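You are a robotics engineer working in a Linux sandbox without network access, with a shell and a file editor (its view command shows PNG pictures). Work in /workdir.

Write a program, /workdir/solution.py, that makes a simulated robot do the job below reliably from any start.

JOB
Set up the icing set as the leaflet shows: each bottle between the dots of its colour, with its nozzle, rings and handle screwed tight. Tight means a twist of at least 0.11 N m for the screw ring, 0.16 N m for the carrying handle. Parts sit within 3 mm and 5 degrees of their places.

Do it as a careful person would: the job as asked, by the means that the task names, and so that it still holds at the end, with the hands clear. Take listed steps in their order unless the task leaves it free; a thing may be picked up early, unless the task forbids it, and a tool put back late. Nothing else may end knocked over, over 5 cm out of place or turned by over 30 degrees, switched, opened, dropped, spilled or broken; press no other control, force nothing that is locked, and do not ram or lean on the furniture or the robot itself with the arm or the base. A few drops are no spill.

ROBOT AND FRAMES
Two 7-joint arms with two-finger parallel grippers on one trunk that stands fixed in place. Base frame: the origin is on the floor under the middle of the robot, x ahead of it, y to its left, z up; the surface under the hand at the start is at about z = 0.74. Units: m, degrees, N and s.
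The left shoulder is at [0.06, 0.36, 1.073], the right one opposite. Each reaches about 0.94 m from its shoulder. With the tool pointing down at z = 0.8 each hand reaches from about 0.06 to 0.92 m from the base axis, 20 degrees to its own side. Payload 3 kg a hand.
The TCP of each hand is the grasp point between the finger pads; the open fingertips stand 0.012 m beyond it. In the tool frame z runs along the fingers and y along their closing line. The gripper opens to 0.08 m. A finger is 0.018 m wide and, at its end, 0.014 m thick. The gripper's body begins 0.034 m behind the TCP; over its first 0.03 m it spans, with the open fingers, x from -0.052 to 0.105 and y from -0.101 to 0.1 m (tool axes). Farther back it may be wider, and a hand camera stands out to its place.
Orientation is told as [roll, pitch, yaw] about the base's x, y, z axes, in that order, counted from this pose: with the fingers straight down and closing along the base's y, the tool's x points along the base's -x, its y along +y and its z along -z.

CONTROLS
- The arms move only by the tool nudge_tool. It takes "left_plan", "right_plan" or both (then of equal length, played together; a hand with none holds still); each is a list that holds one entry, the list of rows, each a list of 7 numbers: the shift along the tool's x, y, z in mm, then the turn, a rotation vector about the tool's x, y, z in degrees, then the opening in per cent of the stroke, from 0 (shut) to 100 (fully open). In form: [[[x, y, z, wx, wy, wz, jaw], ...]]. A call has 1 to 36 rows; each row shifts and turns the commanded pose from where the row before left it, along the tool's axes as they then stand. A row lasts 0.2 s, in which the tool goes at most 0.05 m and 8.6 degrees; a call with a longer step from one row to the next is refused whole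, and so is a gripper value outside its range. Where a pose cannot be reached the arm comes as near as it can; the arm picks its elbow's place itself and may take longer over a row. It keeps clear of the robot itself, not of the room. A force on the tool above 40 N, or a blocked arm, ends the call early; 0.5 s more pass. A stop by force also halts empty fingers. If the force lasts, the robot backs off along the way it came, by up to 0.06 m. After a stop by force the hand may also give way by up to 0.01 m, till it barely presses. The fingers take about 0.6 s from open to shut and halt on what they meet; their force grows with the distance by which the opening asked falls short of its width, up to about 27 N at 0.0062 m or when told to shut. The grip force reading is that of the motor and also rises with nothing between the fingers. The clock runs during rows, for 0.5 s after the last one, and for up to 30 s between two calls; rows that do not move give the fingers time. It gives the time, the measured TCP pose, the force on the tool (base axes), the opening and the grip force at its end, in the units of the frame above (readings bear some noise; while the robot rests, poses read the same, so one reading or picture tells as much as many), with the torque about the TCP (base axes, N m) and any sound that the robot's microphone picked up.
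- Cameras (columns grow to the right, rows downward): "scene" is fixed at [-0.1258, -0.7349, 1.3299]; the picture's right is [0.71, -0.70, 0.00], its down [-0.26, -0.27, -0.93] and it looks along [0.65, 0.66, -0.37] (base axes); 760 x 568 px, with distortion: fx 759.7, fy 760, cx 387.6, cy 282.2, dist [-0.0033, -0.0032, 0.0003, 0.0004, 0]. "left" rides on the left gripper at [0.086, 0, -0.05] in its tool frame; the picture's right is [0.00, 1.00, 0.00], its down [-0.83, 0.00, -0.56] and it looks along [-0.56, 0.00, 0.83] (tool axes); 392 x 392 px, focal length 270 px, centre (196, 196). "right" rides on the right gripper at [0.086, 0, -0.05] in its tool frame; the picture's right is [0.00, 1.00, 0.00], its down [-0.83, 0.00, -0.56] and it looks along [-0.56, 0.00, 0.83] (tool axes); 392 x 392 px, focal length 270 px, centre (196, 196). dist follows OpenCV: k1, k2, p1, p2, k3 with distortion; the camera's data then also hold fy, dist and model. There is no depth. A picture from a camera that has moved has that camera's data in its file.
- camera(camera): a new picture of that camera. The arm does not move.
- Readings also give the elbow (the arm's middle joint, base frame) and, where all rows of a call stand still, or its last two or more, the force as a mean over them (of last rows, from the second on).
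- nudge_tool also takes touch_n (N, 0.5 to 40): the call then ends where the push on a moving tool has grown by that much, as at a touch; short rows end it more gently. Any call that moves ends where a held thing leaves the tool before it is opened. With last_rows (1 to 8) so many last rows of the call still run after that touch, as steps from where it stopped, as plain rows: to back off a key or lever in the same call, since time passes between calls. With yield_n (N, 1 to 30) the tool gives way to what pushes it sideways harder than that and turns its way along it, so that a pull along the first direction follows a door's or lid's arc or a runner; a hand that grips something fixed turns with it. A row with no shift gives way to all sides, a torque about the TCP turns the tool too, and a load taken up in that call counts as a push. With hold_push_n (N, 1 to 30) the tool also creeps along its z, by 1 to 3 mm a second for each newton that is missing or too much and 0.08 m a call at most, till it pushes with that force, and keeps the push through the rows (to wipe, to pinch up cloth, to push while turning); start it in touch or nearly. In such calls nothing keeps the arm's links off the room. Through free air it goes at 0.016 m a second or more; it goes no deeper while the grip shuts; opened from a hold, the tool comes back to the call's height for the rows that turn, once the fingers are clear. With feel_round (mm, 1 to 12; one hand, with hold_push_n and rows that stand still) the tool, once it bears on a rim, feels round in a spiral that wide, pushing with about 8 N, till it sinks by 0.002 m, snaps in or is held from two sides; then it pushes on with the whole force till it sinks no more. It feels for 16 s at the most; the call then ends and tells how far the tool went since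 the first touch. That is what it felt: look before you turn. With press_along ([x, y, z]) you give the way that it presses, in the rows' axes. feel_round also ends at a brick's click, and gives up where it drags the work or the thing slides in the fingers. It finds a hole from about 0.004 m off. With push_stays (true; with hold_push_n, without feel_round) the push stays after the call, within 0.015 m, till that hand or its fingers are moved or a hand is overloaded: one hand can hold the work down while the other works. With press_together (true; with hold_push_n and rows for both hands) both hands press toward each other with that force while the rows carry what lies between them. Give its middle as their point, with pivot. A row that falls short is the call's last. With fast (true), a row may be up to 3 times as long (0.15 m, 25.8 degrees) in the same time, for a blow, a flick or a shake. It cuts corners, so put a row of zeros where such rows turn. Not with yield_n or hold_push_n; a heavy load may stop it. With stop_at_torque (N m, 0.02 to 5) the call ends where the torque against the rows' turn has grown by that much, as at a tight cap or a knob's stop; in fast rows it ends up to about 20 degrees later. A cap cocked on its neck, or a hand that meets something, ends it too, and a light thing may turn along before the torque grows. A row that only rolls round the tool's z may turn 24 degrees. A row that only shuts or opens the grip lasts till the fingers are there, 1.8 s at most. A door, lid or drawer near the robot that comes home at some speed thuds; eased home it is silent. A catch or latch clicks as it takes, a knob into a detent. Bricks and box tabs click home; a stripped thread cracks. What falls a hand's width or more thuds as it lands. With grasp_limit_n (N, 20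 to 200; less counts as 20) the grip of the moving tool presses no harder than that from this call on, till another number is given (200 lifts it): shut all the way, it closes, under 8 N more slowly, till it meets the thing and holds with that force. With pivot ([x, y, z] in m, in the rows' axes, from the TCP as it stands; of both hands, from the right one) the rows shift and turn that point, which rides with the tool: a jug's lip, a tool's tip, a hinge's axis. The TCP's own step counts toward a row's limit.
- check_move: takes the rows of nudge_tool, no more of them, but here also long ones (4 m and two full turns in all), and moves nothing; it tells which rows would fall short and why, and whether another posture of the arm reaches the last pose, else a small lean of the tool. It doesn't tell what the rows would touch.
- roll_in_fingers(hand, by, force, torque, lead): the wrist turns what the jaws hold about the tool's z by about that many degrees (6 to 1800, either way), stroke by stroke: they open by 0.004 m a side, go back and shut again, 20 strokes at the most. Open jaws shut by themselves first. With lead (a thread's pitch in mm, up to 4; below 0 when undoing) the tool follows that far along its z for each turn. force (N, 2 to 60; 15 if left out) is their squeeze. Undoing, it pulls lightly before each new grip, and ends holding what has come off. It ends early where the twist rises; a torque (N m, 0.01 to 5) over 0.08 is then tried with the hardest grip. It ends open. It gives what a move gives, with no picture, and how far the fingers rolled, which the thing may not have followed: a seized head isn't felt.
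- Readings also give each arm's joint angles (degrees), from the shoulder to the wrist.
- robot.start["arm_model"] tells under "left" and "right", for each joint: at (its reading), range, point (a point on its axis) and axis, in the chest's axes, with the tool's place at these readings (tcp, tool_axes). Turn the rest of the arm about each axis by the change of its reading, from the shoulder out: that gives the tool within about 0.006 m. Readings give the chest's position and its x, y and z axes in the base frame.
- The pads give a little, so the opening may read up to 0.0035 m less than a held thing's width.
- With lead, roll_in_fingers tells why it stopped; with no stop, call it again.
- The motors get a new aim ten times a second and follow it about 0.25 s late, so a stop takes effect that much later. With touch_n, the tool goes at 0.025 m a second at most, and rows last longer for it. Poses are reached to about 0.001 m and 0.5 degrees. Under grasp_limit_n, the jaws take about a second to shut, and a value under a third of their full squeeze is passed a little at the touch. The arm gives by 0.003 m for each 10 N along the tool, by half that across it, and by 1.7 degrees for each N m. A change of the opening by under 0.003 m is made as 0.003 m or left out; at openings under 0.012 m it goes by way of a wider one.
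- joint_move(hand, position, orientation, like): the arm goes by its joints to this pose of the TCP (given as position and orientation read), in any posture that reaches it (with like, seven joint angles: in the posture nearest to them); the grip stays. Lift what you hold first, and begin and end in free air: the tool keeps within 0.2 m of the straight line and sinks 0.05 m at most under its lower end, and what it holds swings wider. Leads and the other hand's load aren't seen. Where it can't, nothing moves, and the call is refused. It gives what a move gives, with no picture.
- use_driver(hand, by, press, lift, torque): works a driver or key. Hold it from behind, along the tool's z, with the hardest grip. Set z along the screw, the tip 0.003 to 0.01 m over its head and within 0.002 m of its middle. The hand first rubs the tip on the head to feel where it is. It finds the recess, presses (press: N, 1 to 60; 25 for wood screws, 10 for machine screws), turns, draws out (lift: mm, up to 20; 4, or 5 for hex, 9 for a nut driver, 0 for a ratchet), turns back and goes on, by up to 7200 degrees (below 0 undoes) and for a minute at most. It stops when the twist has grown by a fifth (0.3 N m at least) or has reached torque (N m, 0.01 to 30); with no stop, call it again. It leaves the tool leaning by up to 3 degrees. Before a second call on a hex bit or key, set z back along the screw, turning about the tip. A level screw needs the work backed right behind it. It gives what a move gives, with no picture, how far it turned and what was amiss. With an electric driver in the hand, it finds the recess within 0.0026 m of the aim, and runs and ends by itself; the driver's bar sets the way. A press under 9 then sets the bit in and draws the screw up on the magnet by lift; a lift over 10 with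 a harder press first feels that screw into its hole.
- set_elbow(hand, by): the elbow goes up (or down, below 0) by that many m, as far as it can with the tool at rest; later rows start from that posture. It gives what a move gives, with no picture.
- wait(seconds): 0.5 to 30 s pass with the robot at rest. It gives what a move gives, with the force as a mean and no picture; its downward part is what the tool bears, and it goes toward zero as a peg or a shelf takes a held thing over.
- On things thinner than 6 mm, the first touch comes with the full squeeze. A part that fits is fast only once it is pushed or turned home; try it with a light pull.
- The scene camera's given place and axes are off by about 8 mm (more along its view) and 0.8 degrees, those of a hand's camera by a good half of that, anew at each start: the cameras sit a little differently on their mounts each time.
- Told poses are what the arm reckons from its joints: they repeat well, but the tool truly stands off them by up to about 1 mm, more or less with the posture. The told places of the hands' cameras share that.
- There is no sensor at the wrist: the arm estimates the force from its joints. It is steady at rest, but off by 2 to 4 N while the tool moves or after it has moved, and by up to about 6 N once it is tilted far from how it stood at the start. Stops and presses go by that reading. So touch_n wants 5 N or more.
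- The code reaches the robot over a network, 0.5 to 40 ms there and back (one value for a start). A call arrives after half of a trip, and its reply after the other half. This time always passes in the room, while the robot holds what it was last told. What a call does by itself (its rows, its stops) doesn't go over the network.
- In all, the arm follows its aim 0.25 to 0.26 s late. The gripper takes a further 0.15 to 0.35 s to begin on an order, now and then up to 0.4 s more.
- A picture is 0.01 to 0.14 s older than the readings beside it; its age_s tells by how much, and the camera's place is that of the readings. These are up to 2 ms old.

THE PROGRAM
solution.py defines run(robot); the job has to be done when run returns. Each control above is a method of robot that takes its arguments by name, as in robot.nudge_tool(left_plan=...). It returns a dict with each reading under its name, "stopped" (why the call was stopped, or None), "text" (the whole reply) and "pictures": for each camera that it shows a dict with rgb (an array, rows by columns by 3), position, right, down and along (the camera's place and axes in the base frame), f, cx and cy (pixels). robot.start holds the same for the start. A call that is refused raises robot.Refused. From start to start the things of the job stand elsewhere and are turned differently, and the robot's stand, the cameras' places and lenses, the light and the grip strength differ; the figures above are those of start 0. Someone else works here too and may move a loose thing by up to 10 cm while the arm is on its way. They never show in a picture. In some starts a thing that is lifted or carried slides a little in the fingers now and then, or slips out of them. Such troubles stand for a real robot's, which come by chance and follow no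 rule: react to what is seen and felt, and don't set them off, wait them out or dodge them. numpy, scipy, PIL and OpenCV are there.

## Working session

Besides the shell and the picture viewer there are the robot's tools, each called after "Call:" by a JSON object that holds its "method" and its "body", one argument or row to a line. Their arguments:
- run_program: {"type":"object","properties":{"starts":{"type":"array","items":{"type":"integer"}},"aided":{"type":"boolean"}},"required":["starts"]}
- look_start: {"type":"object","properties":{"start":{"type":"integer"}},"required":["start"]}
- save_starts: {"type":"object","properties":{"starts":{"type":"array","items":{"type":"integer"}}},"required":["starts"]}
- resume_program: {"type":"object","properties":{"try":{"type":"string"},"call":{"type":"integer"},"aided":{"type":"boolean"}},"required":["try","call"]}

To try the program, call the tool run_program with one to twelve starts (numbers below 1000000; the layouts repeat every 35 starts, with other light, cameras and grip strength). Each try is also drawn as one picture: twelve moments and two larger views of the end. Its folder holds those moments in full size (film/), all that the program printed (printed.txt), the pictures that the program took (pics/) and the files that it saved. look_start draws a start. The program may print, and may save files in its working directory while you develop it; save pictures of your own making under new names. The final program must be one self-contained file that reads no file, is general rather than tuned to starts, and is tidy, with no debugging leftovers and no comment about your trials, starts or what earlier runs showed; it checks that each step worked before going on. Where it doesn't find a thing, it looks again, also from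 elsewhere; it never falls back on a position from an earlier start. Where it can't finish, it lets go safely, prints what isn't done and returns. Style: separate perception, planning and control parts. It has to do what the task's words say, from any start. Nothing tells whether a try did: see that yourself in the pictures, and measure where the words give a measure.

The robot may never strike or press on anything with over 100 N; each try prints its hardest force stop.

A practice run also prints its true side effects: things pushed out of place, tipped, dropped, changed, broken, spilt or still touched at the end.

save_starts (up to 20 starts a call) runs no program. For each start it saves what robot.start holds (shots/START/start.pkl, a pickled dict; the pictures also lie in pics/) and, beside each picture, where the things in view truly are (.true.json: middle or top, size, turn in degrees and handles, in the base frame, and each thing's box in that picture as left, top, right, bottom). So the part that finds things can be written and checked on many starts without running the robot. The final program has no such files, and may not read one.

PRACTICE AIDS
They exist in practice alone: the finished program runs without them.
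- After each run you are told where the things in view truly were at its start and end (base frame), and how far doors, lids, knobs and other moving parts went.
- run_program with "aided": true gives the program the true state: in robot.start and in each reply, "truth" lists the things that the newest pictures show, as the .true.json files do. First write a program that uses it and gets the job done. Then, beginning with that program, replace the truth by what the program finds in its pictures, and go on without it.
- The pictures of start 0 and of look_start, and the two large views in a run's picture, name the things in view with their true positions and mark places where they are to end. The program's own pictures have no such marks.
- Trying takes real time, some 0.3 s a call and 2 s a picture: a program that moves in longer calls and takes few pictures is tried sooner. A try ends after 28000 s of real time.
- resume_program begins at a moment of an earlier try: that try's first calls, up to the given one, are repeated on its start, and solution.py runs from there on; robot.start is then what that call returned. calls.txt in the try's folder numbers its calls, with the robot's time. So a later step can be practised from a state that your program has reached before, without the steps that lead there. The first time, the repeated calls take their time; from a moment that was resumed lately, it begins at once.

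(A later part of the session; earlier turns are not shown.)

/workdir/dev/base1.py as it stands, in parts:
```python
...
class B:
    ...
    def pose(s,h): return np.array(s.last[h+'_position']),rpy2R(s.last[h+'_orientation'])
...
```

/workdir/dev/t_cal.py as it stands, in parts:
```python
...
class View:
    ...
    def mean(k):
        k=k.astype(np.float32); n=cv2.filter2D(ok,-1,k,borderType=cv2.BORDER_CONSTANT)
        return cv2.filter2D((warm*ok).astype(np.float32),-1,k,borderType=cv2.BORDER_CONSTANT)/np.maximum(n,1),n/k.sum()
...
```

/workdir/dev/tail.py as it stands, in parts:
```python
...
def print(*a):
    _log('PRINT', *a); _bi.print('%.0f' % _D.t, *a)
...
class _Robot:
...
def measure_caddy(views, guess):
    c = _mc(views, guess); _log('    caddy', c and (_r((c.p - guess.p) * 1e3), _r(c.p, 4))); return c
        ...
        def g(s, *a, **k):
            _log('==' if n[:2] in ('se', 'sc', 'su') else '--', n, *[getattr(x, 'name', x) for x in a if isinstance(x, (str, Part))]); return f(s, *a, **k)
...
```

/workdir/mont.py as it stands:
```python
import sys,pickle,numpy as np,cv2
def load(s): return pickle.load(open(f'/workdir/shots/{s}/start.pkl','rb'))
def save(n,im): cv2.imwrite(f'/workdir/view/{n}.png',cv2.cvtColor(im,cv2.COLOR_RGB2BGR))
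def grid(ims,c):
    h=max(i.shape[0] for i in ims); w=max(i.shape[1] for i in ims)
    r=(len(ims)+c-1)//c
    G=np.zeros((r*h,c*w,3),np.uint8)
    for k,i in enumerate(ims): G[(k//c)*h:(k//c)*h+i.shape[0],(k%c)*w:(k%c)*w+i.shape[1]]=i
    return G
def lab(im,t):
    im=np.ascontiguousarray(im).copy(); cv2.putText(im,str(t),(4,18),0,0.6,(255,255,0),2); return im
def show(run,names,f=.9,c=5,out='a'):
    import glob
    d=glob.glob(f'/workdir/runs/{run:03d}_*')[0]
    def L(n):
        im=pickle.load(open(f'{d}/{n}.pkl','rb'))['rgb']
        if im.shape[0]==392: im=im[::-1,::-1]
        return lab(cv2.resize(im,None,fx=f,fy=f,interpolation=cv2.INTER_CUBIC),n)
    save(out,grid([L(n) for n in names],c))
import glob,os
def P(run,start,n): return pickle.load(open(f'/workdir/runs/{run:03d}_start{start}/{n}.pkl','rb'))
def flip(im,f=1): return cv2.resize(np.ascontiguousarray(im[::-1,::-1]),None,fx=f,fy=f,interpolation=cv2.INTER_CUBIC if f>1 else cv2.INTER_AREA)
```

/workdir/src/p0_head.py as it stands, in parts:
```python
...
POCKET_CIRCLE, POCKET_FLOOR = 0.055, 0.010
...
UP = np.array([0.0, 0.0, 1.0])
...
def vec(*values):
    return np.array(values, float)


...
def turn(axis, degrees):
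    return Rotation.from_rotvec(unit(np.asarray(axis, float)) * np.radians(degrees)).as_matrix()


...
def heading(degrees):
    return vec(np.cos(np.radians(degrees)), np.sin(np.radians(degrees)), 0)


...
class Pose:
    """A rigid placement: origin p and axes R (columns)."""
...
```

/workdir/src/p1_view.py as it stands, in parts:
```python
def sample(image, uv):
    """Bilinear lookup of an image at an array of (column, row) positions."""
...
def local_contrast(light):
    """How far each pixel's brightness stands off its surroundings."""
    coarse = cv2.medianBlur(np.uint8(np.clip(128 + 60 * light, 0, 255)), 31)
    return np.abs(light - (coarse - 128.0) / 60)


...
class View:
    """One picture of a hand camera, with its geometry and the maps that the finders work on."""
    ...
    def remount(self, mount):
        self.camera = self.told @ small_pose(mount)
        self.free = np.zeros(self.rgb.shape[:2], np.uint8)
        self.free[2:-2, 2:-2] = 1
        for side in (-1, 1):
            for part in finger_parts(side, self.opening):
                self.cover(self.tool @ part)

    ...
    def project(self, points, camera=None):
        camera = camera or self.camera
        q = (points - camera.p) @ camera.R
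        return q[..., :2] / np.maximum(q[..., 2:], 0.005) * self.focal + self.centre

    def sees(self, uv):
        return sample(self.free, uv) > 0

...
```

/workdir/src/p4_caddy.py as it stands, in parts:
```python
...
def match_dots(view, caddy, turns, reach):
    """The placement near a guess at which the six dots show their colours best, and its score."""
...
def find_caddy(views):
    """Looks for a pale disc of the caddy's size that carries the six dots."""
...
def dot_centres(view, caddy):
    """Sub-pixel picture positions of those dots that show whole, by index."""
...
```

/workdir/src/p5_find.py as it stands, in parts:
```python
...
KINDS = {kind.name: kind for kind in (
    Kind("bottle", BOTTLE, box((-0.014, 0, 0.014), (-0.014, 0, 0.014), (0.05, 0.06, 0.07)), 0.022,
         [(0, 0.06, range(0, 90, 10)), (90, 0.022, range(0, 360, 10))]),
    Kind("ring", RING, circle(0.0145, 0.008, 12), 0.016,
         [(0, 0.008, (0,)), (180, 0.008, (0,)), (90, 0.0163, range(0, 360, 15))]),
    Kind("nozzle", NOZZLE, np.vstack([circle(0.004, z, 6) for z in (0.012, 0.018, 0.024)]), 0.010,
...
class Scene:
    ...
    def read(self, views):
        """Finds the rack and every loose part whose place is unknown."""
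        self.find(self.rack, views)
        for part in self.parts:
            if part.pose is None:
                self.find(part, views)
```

```bash
cd /workdir && cat >> dev/lib.py <<'EOF'
def V(run,start,n):
    d=P(run,start,'v%03d'%n); m=d['mount']
    if not np.any(m):
        f='/workdir/runs/%03d_start%d/mount_%s.pkl'%(run,start,d['side'])
        if os.path.exists(f): m=pickle.load(open(f,'rb'))
    v=View(d['pic'],Pose(*d['tool']),d['opening'],m); v.truth=d['truth']; v.n=n; v.side=d['side']; v.load=d['load']; return v
def sheet(run,start,ns,f=1.0,c=4,out='a'):
    save(out,grid([lab(flip(P(run,start,'v%03d'%n)['pic']['rgb'],f),n) for n in ns],c))
def tr(v,key): return [t for t in v.truth if key in t['name']]
EOF
cd dev && python -c "
from lib import *
ims=[lab(flip(P(12,1,'v%03d'%n)['pic']['rgb'],1.2),n) for n in (16,25,30,33,36)]
import re
L=open('../runs/012_start2/log.txt').read().split('\n')
print('\n'.join([l[:200] for l in L if 'silver' in l][:24]))
ims+=[lab(flip(P(12,2,'v%03d'%n)['pic']['rgb'],1.2),n) for n in (26,27,28)]
save('a',grid(ims,4))
"
```

```text
  33.9     find silver nozzle [1, 2, 3, 4, 5, 6, 7, 8, 9, 10, 11] 4.8s | 0.72 at [0.6645, -0.2027, 0.7684] tilt 0.0 err [0.5, 0.3, 1.4] tilt 0 | 0.72 at [0.6645, -0.2027, 0.7684] tilt 0.0 err [0.5, 0.
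 228.8     refit silver nozzle [24] sup 0.77 seen 1.00 moved [-1.4, -0.6, 0.2] at [0.6631, -0.2032, 0.7686] tilt 0.1 err [0.1, -0.2, 1.6] tilt 0
 245.1     plan silver nozzle 10.9s ('left', 'cost 3.90', {'height': 0.02418, 'angle': -21, 'width': 0.0164, 'opening': 0.034}, [0.663, -0.203, 0.772], [0.69, -17.54, 34.8, 41.34], [0.626, 0.097, 0.86
 245.1     plan silver nozzle 9.8s ('left', 'cost 3.90', {'height': 0.02418, 'angle': -21, 'width': 0.0164, 'opening': 0.034}, [0.663, -0.203, 0.772], [0.69, -17.54, 34.8, 41.34], [0.626, 0.097, 0.864
 270.3     refit silver nozzle [27] sup 0.00 seen 1.00 moved [0.6, 0.6, -0.2] at [0.6637, -0.2026, 0.7684] tilt 0.1 err [0.7, 0.4, 1.4] tilt 0
 270.3 == search silver nozzle
 282.4     find silver nozzle [28, 29] 3.1s | 0.87 at [0.6635, -0.2031, 0.767] tilt 0.0 err [0.5, -0.1, -0.0] tilt 0 | 0.87 at [0.6635, -0.2031, 0.767] tilt 0.0 err [0.5, -0.1, -0.0] tilt 0
 282.4     plan silver nozzle 10.5s ('left', 'cost 4.11', {'height': 0.02418, 'angle': -21, 'width': 0.0164, 'opening': 0.034}, [0.663, -0.203, 0.771], [0.69, -17.51, 34.86, 41.66], [0.626, 0.097, 0.8
 300.7     refit silver nozzle [30] sup 0.01 seen 1.00 moved [0.8, -1.2, 0.5] at [0.6644, -0.2043, 0.7674] tilt 0.0 err [1.4, -1.3, 0.4] tilt 0
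 300.7 == search silver nozzle
 312.6     find silver nozzle [31, 32] 1.2s | 0.89 at [0.6635, -0.2029, 0.7668] tilt 0.0 err [0.5, 0.1, -0.2] tilt 0 | 0.89 at [0.6635, -0.2029, 0.7668] tilt 0.0 err [0.5, 0.1, -0.2] tilt 0
 312.6     plan silver nozzle 9.3s ('left', 'cost 4.01', {'height': 0.02418, 'angle': -21, 'width': 0.0164, 'opening': 0.034}, [0.664, -0.203, 0.771], [0.69, -17.57, 34.83, 41.74], [0.626, 0.097, 0.86
 330.3     refit silver nozzle [33] sup 0.00 seen 1.00 moved [0.7, -2.2, 0.8] at [0.6642, -0.205, 0.7676] tilt 0.1 err [1.2, -2.0, 0.6] tilt 0
 330.3 == search silver nozzle
 342.4     find silver nozzle [34, 35] 1.6s | 0.91 at [0.6635, -0.2029, 0.7668] tilt 0.0 err [0.5, 0.1, -0.2] tilt 0 | 0.91 at [0.6635, -0.2029, 0.7668] tilt 0.0 err [0.5, 0.1, -0.2] tilt 0
 342.4     plan silver nozzle 8.1s ('left', 'cost 4.00', {'height': 0.02418, 'angle': -21, 'width': 0.0164, 'opening': 0.034}, [0.663, -0.203, 0.771], [0.69, -17.75, 34.97, 42.22], [0.626, 0.097, 0.86
 360.9     refit silver nozzle [36] sup 0.00 seen 1.00 moved [1.0, -2.2, 0.8] at [0.6645, -0.205, 0.7676] tilt 0.0 err [1.5, -2.0, 0.6] tilt 0
 360.9 == search silver nozzle
 373.0     find silver nozzle [37, 38] 1.5s | 0.83 at [0.6641, -0.2035, 0.7654] tilt 0.0 err [1.1, -0.5, -1.6] tilt 0 | 0.82 at [0.6641, -0.2035, 0.7654] tilt 0.0 err [1.1, -0.5, -1.6] tilt 0
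 373.0     plan silver nozzle 7.6s ('left', 'cost 4.12', {'height': 0.02418, 'angle': -21, 'width': 0.0164, 'opening': 0.034}, [0.664, -0.204, 0.769], [0.69, -17.26, 34.78, 40.97], [0.626, 0.097, 0.86
 390.9     refit silver nozzle [39] sup 0.02 seen 1.00 moved [0.8, -2.7, 0.5] at [0.6648, -0.2062, 0.7659] tilt 0.0 err [1.8, -3.2, -1.1] tilt 0
 390.9 == search silver nozzle
 403.2     find silver nozzle [40, 41] 1.3s | 0.82 at [0.6635, -0.2026, 0.766] tilt 0.0 err [0.5, 0.4, -1.0] tilt 0 | 0.82 at [0.6635, -0.2026, 0.766] tilt 0.0 err [0.5, 0.4, -1.0] tilt 0
 403.2     plan silver nozzle 6.4s ('left', 'cost 4.05', {'height': 0.02418, 'angle': -21, 'width': 0.0164, 'opening': 0.034}, [0.664, -0.203, 0.77], [0.69, -17.52, 34.7, 41.58], [0.626, 0.097, 0.864]
```

View /workdir/view/a.png

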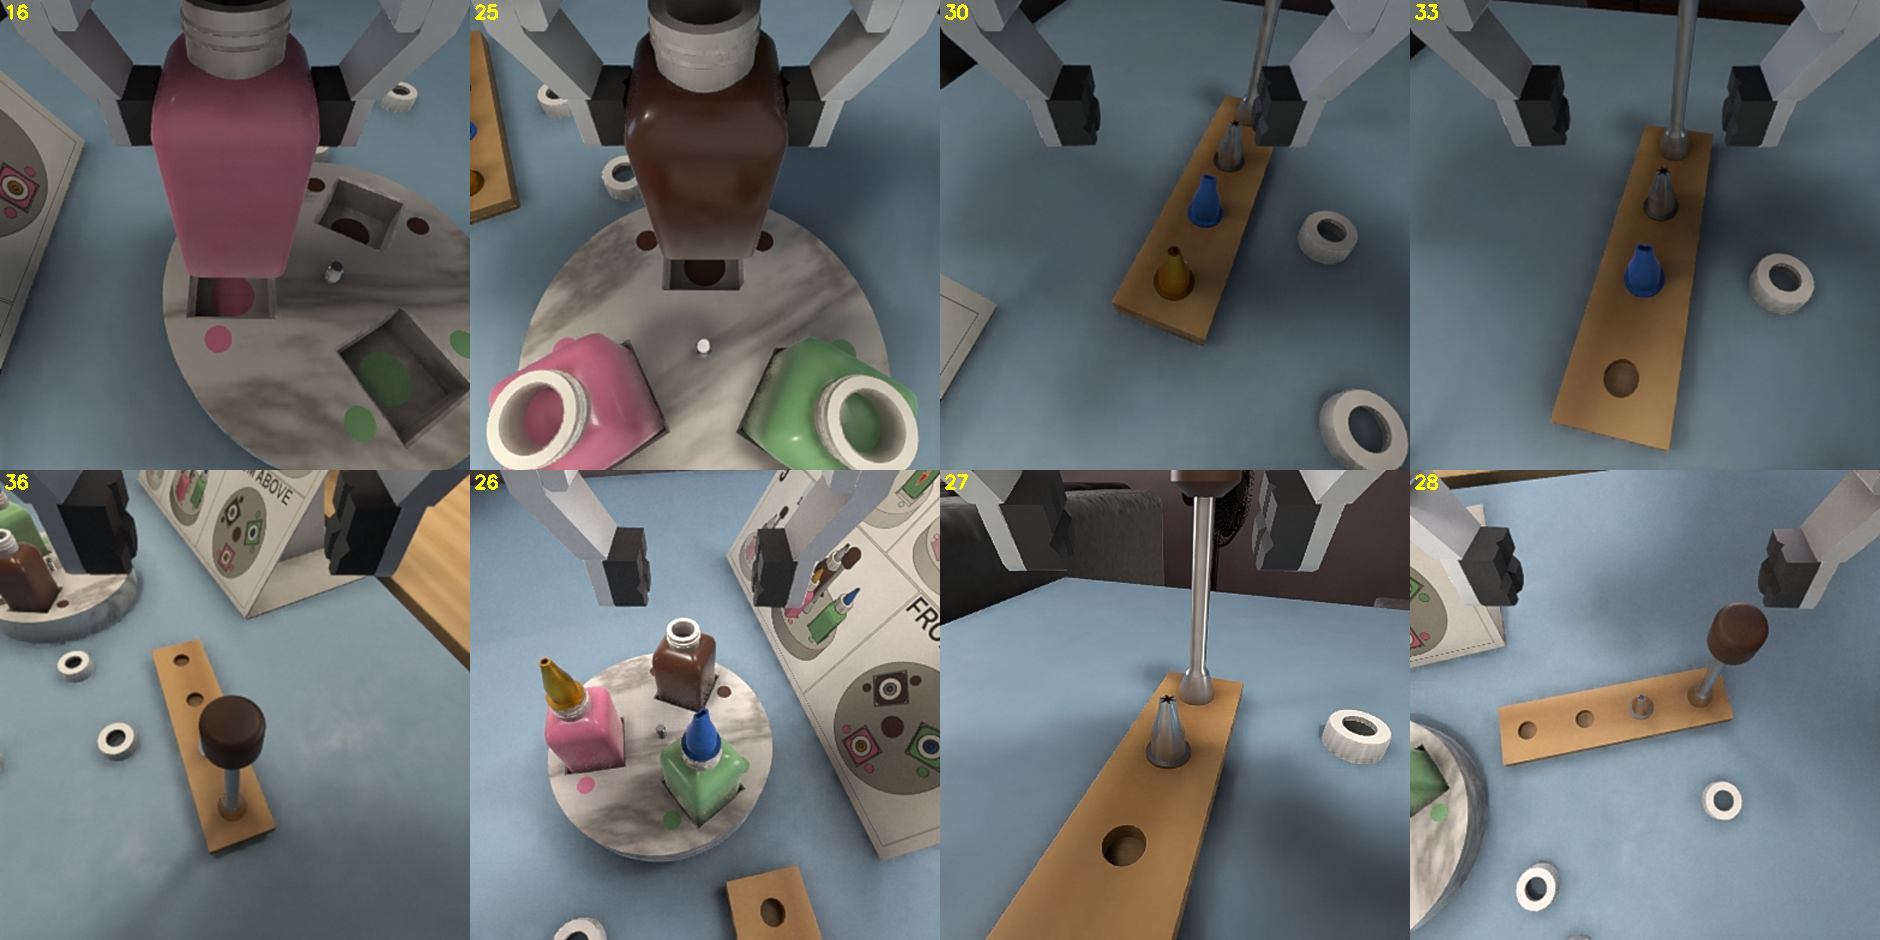

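```bash
cd /workdir/dev && cat > t_pocket.py <<'EOF'
from lib import *
import re
for st in (1,2):
  vs=[V(12,st,n) for n in (4,5,6)]
  c=find_caddy(vs); c=measure_caddy(vs,c); print(c.p)
  out=[]
  for v in vs:
    for k in range(3):
      for side in range(4):
        F=c@Pose(POCKET_CIRCLE*heading(120*k)+0.035*UP,turn(UP,120*k+90*side))
        hs=np.arange(0.019,0.027,0.0001); ys=np.linspace(-.015,.015,15)
        pts=F@np.array([[[h,y,0] for y in ys] for h in hs])
        uv=v.project(pts)
        if not v.sees(uv).all(): continue
        prof=sample(v.rgb,uv).mean((1,2)); g=np.abs(np.gradient(ndimage.gaussian_filter1d(prof,2)))
        if g.max()>1: out.append((side,hs[g.argmax()]))
  out=np.array(out)
  for s in range(4): print(s,np.round(np.median(out[out[:,0]==s,1])*1e3,2),np.round(np.std(out[out[:,0]==s,1])*1e3,2),(out[:,0]==s).sum())
  # rim
  for v in vs:
    rs=np.arange(0.088,0.099,0.0001); res=[]
    for a in range(0,360,10):
      d=heading(a)
      if (v.camera.p-c@(d*.094))@(c.R@d)>-0.02: continue
      uv=v.project(c@(rs[:,None]*d+0.035*UP))
      if v.sees(uv).all():
        prof=sample(v.rgb,uv); g=np.abs(np.gradient(ndimage.gaussian_filter1d(prof[:,0],2))); res.append(rs[g.argmax()])
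    print('rim',np.round(np.percentile(res,[10,50,90])*1e3,1))
save('a',grid([flip(v.rgb.astype(np.uint8),2) for v in vs[:2]],2))
EOF
python t_pocket.py
```

```text
[0.5667629  0.21489613 0.74082749]
0 23.5 1.05 9
1 22.9 0.81 9
2 21.9 1.1 9
3 22.5 0.8 9
rim [94.5 95.2 95.8]
rim [94.8 95.6 96. ]
rim [94.8 95.3 95.6]
[0.59842955 0.04802642 0.74064476]
0 23.3 0.86 9
1 23.0 0.86 9
2 22.2 0.99 9
3 23.2 0.83 9
rim [95.1 95.5 95.9]
rim [94.8 95.2 95.5]
rim [94.6 95.1 95.6]
```

View /workdir/view/a.png

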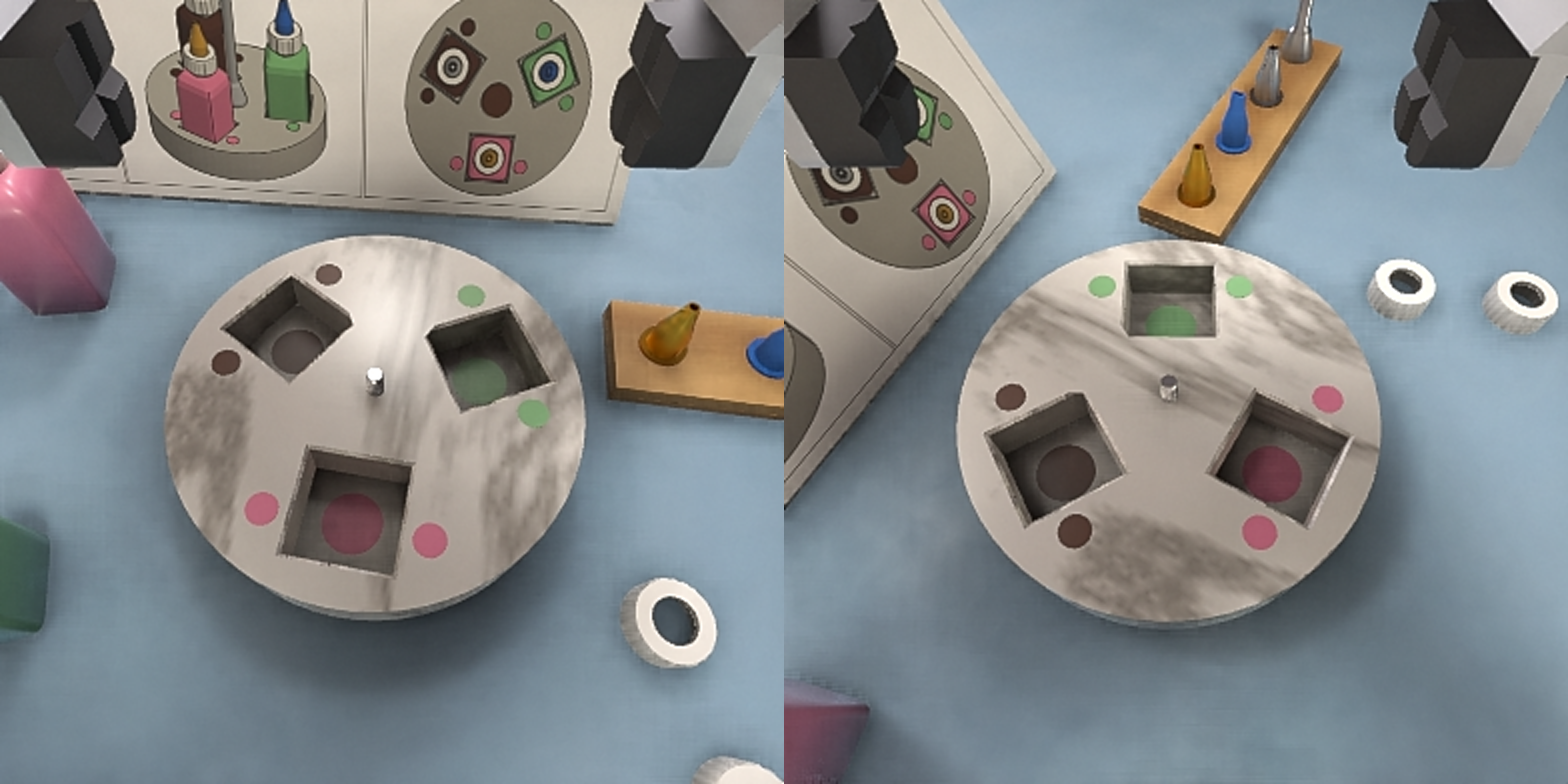

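```bash
cd /workdir/dev && cat > t_c.py <<'EOF'
from lib import *
vs=[V(12,1,n) for n in (4,5,6)]
c=find_caddy(vs); c=measure_caddy(vs,c)
vs=[V(12,1,n) for n in range(7,15)]
for v in vs: v.remount(np.zeros(6))
for v in vs:
    m,s=match_dots(v,c,(-3,0,3),0.026); print(v.n,round(s,2),np.round((m.p-c.p)*1e3),list(dot_centres(v,m)))
for st,n in ((1,30),(1,33),(2,27),(2,28),(2,24),(1,8)):
    v=V(12,st,n); t=tr(v,'silver')[0]; pose=Pose(vec(*t['centre'][:2],0.747))
    T=sample(v.tone,v.project(pose@KINDS['nozzle'].patch)); light,red,yel=T.T
    print(st,n,'light',np.round(np.percentile(light,[10,50,90]),2),'red',np.round(np.percentile(red,[10,50,90]),2),'tint',np.round(np.percentile(yel-red,[10,50,90]),2),'contr',np.round(np.percentile(sample(local_contrast(v.tone[...,0]),v.project(pose@KINDS['nozzle'].patch)),[10,50,90]),2))
sheet(12,1,[7,8,9,10,11,12,13,14],1.0)
EOF
python t_c.py
```

```text
7 0.0 [-26. -26.   0.] []
8 0.19 [ 6. 12.  0.] [5]
9 0.75 [2. 2. 0.] [3, 4, 5]
10 0.93 [-2.  2.  0.] [0, 1, 3, 4, 5]
11 0.94 [-4. -0.  0.] [1, 2, 3, 4]
12 0.82 [0. 4. 0.] [1, 2, 3, 4]
13 0.86 [-4.  2.  0.] [1, 3, 4]
14 0.88 [4. 2. 0.] [0, 1, 2, 3, 4, 5]
1 30 light [-0.61 -0.54 -0.38] red [0.13 0.24 0.3 ] tint [0.   0.03 0.07] contr [0.01 0.05 0.16]
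1 33 light [-0.69 -0.64 -0.56] red [0.2  0.28 0.33] tint [-0.01  0.03  0.07] contr [0.01 0.04 0.12]
2 27 light [-0.55 -0.37 -0.17] red [0.1  0.24 0.33] tint [0.01 0.05 0.12] contr [0.01 0.05 0.09]
2 28 light [-0.49 -0.39 -0.32] red [0.29 0.34 0.36] tint [0.09 0.15 0.17] contr [0.1  0.16 0.22]
2 24 light [-0.73 -0.58 -0.45] red [0.19 0.32 0.39] tint [0.03 0.12 0.18] contr [0.03 0.07 0.2 ]
1 8 light [-0.54 -0.44 -0.38] red [0.27 0.3  0.32] tint [0.07 0.09 0.12] contr [0.19 0.23 0.33]
```

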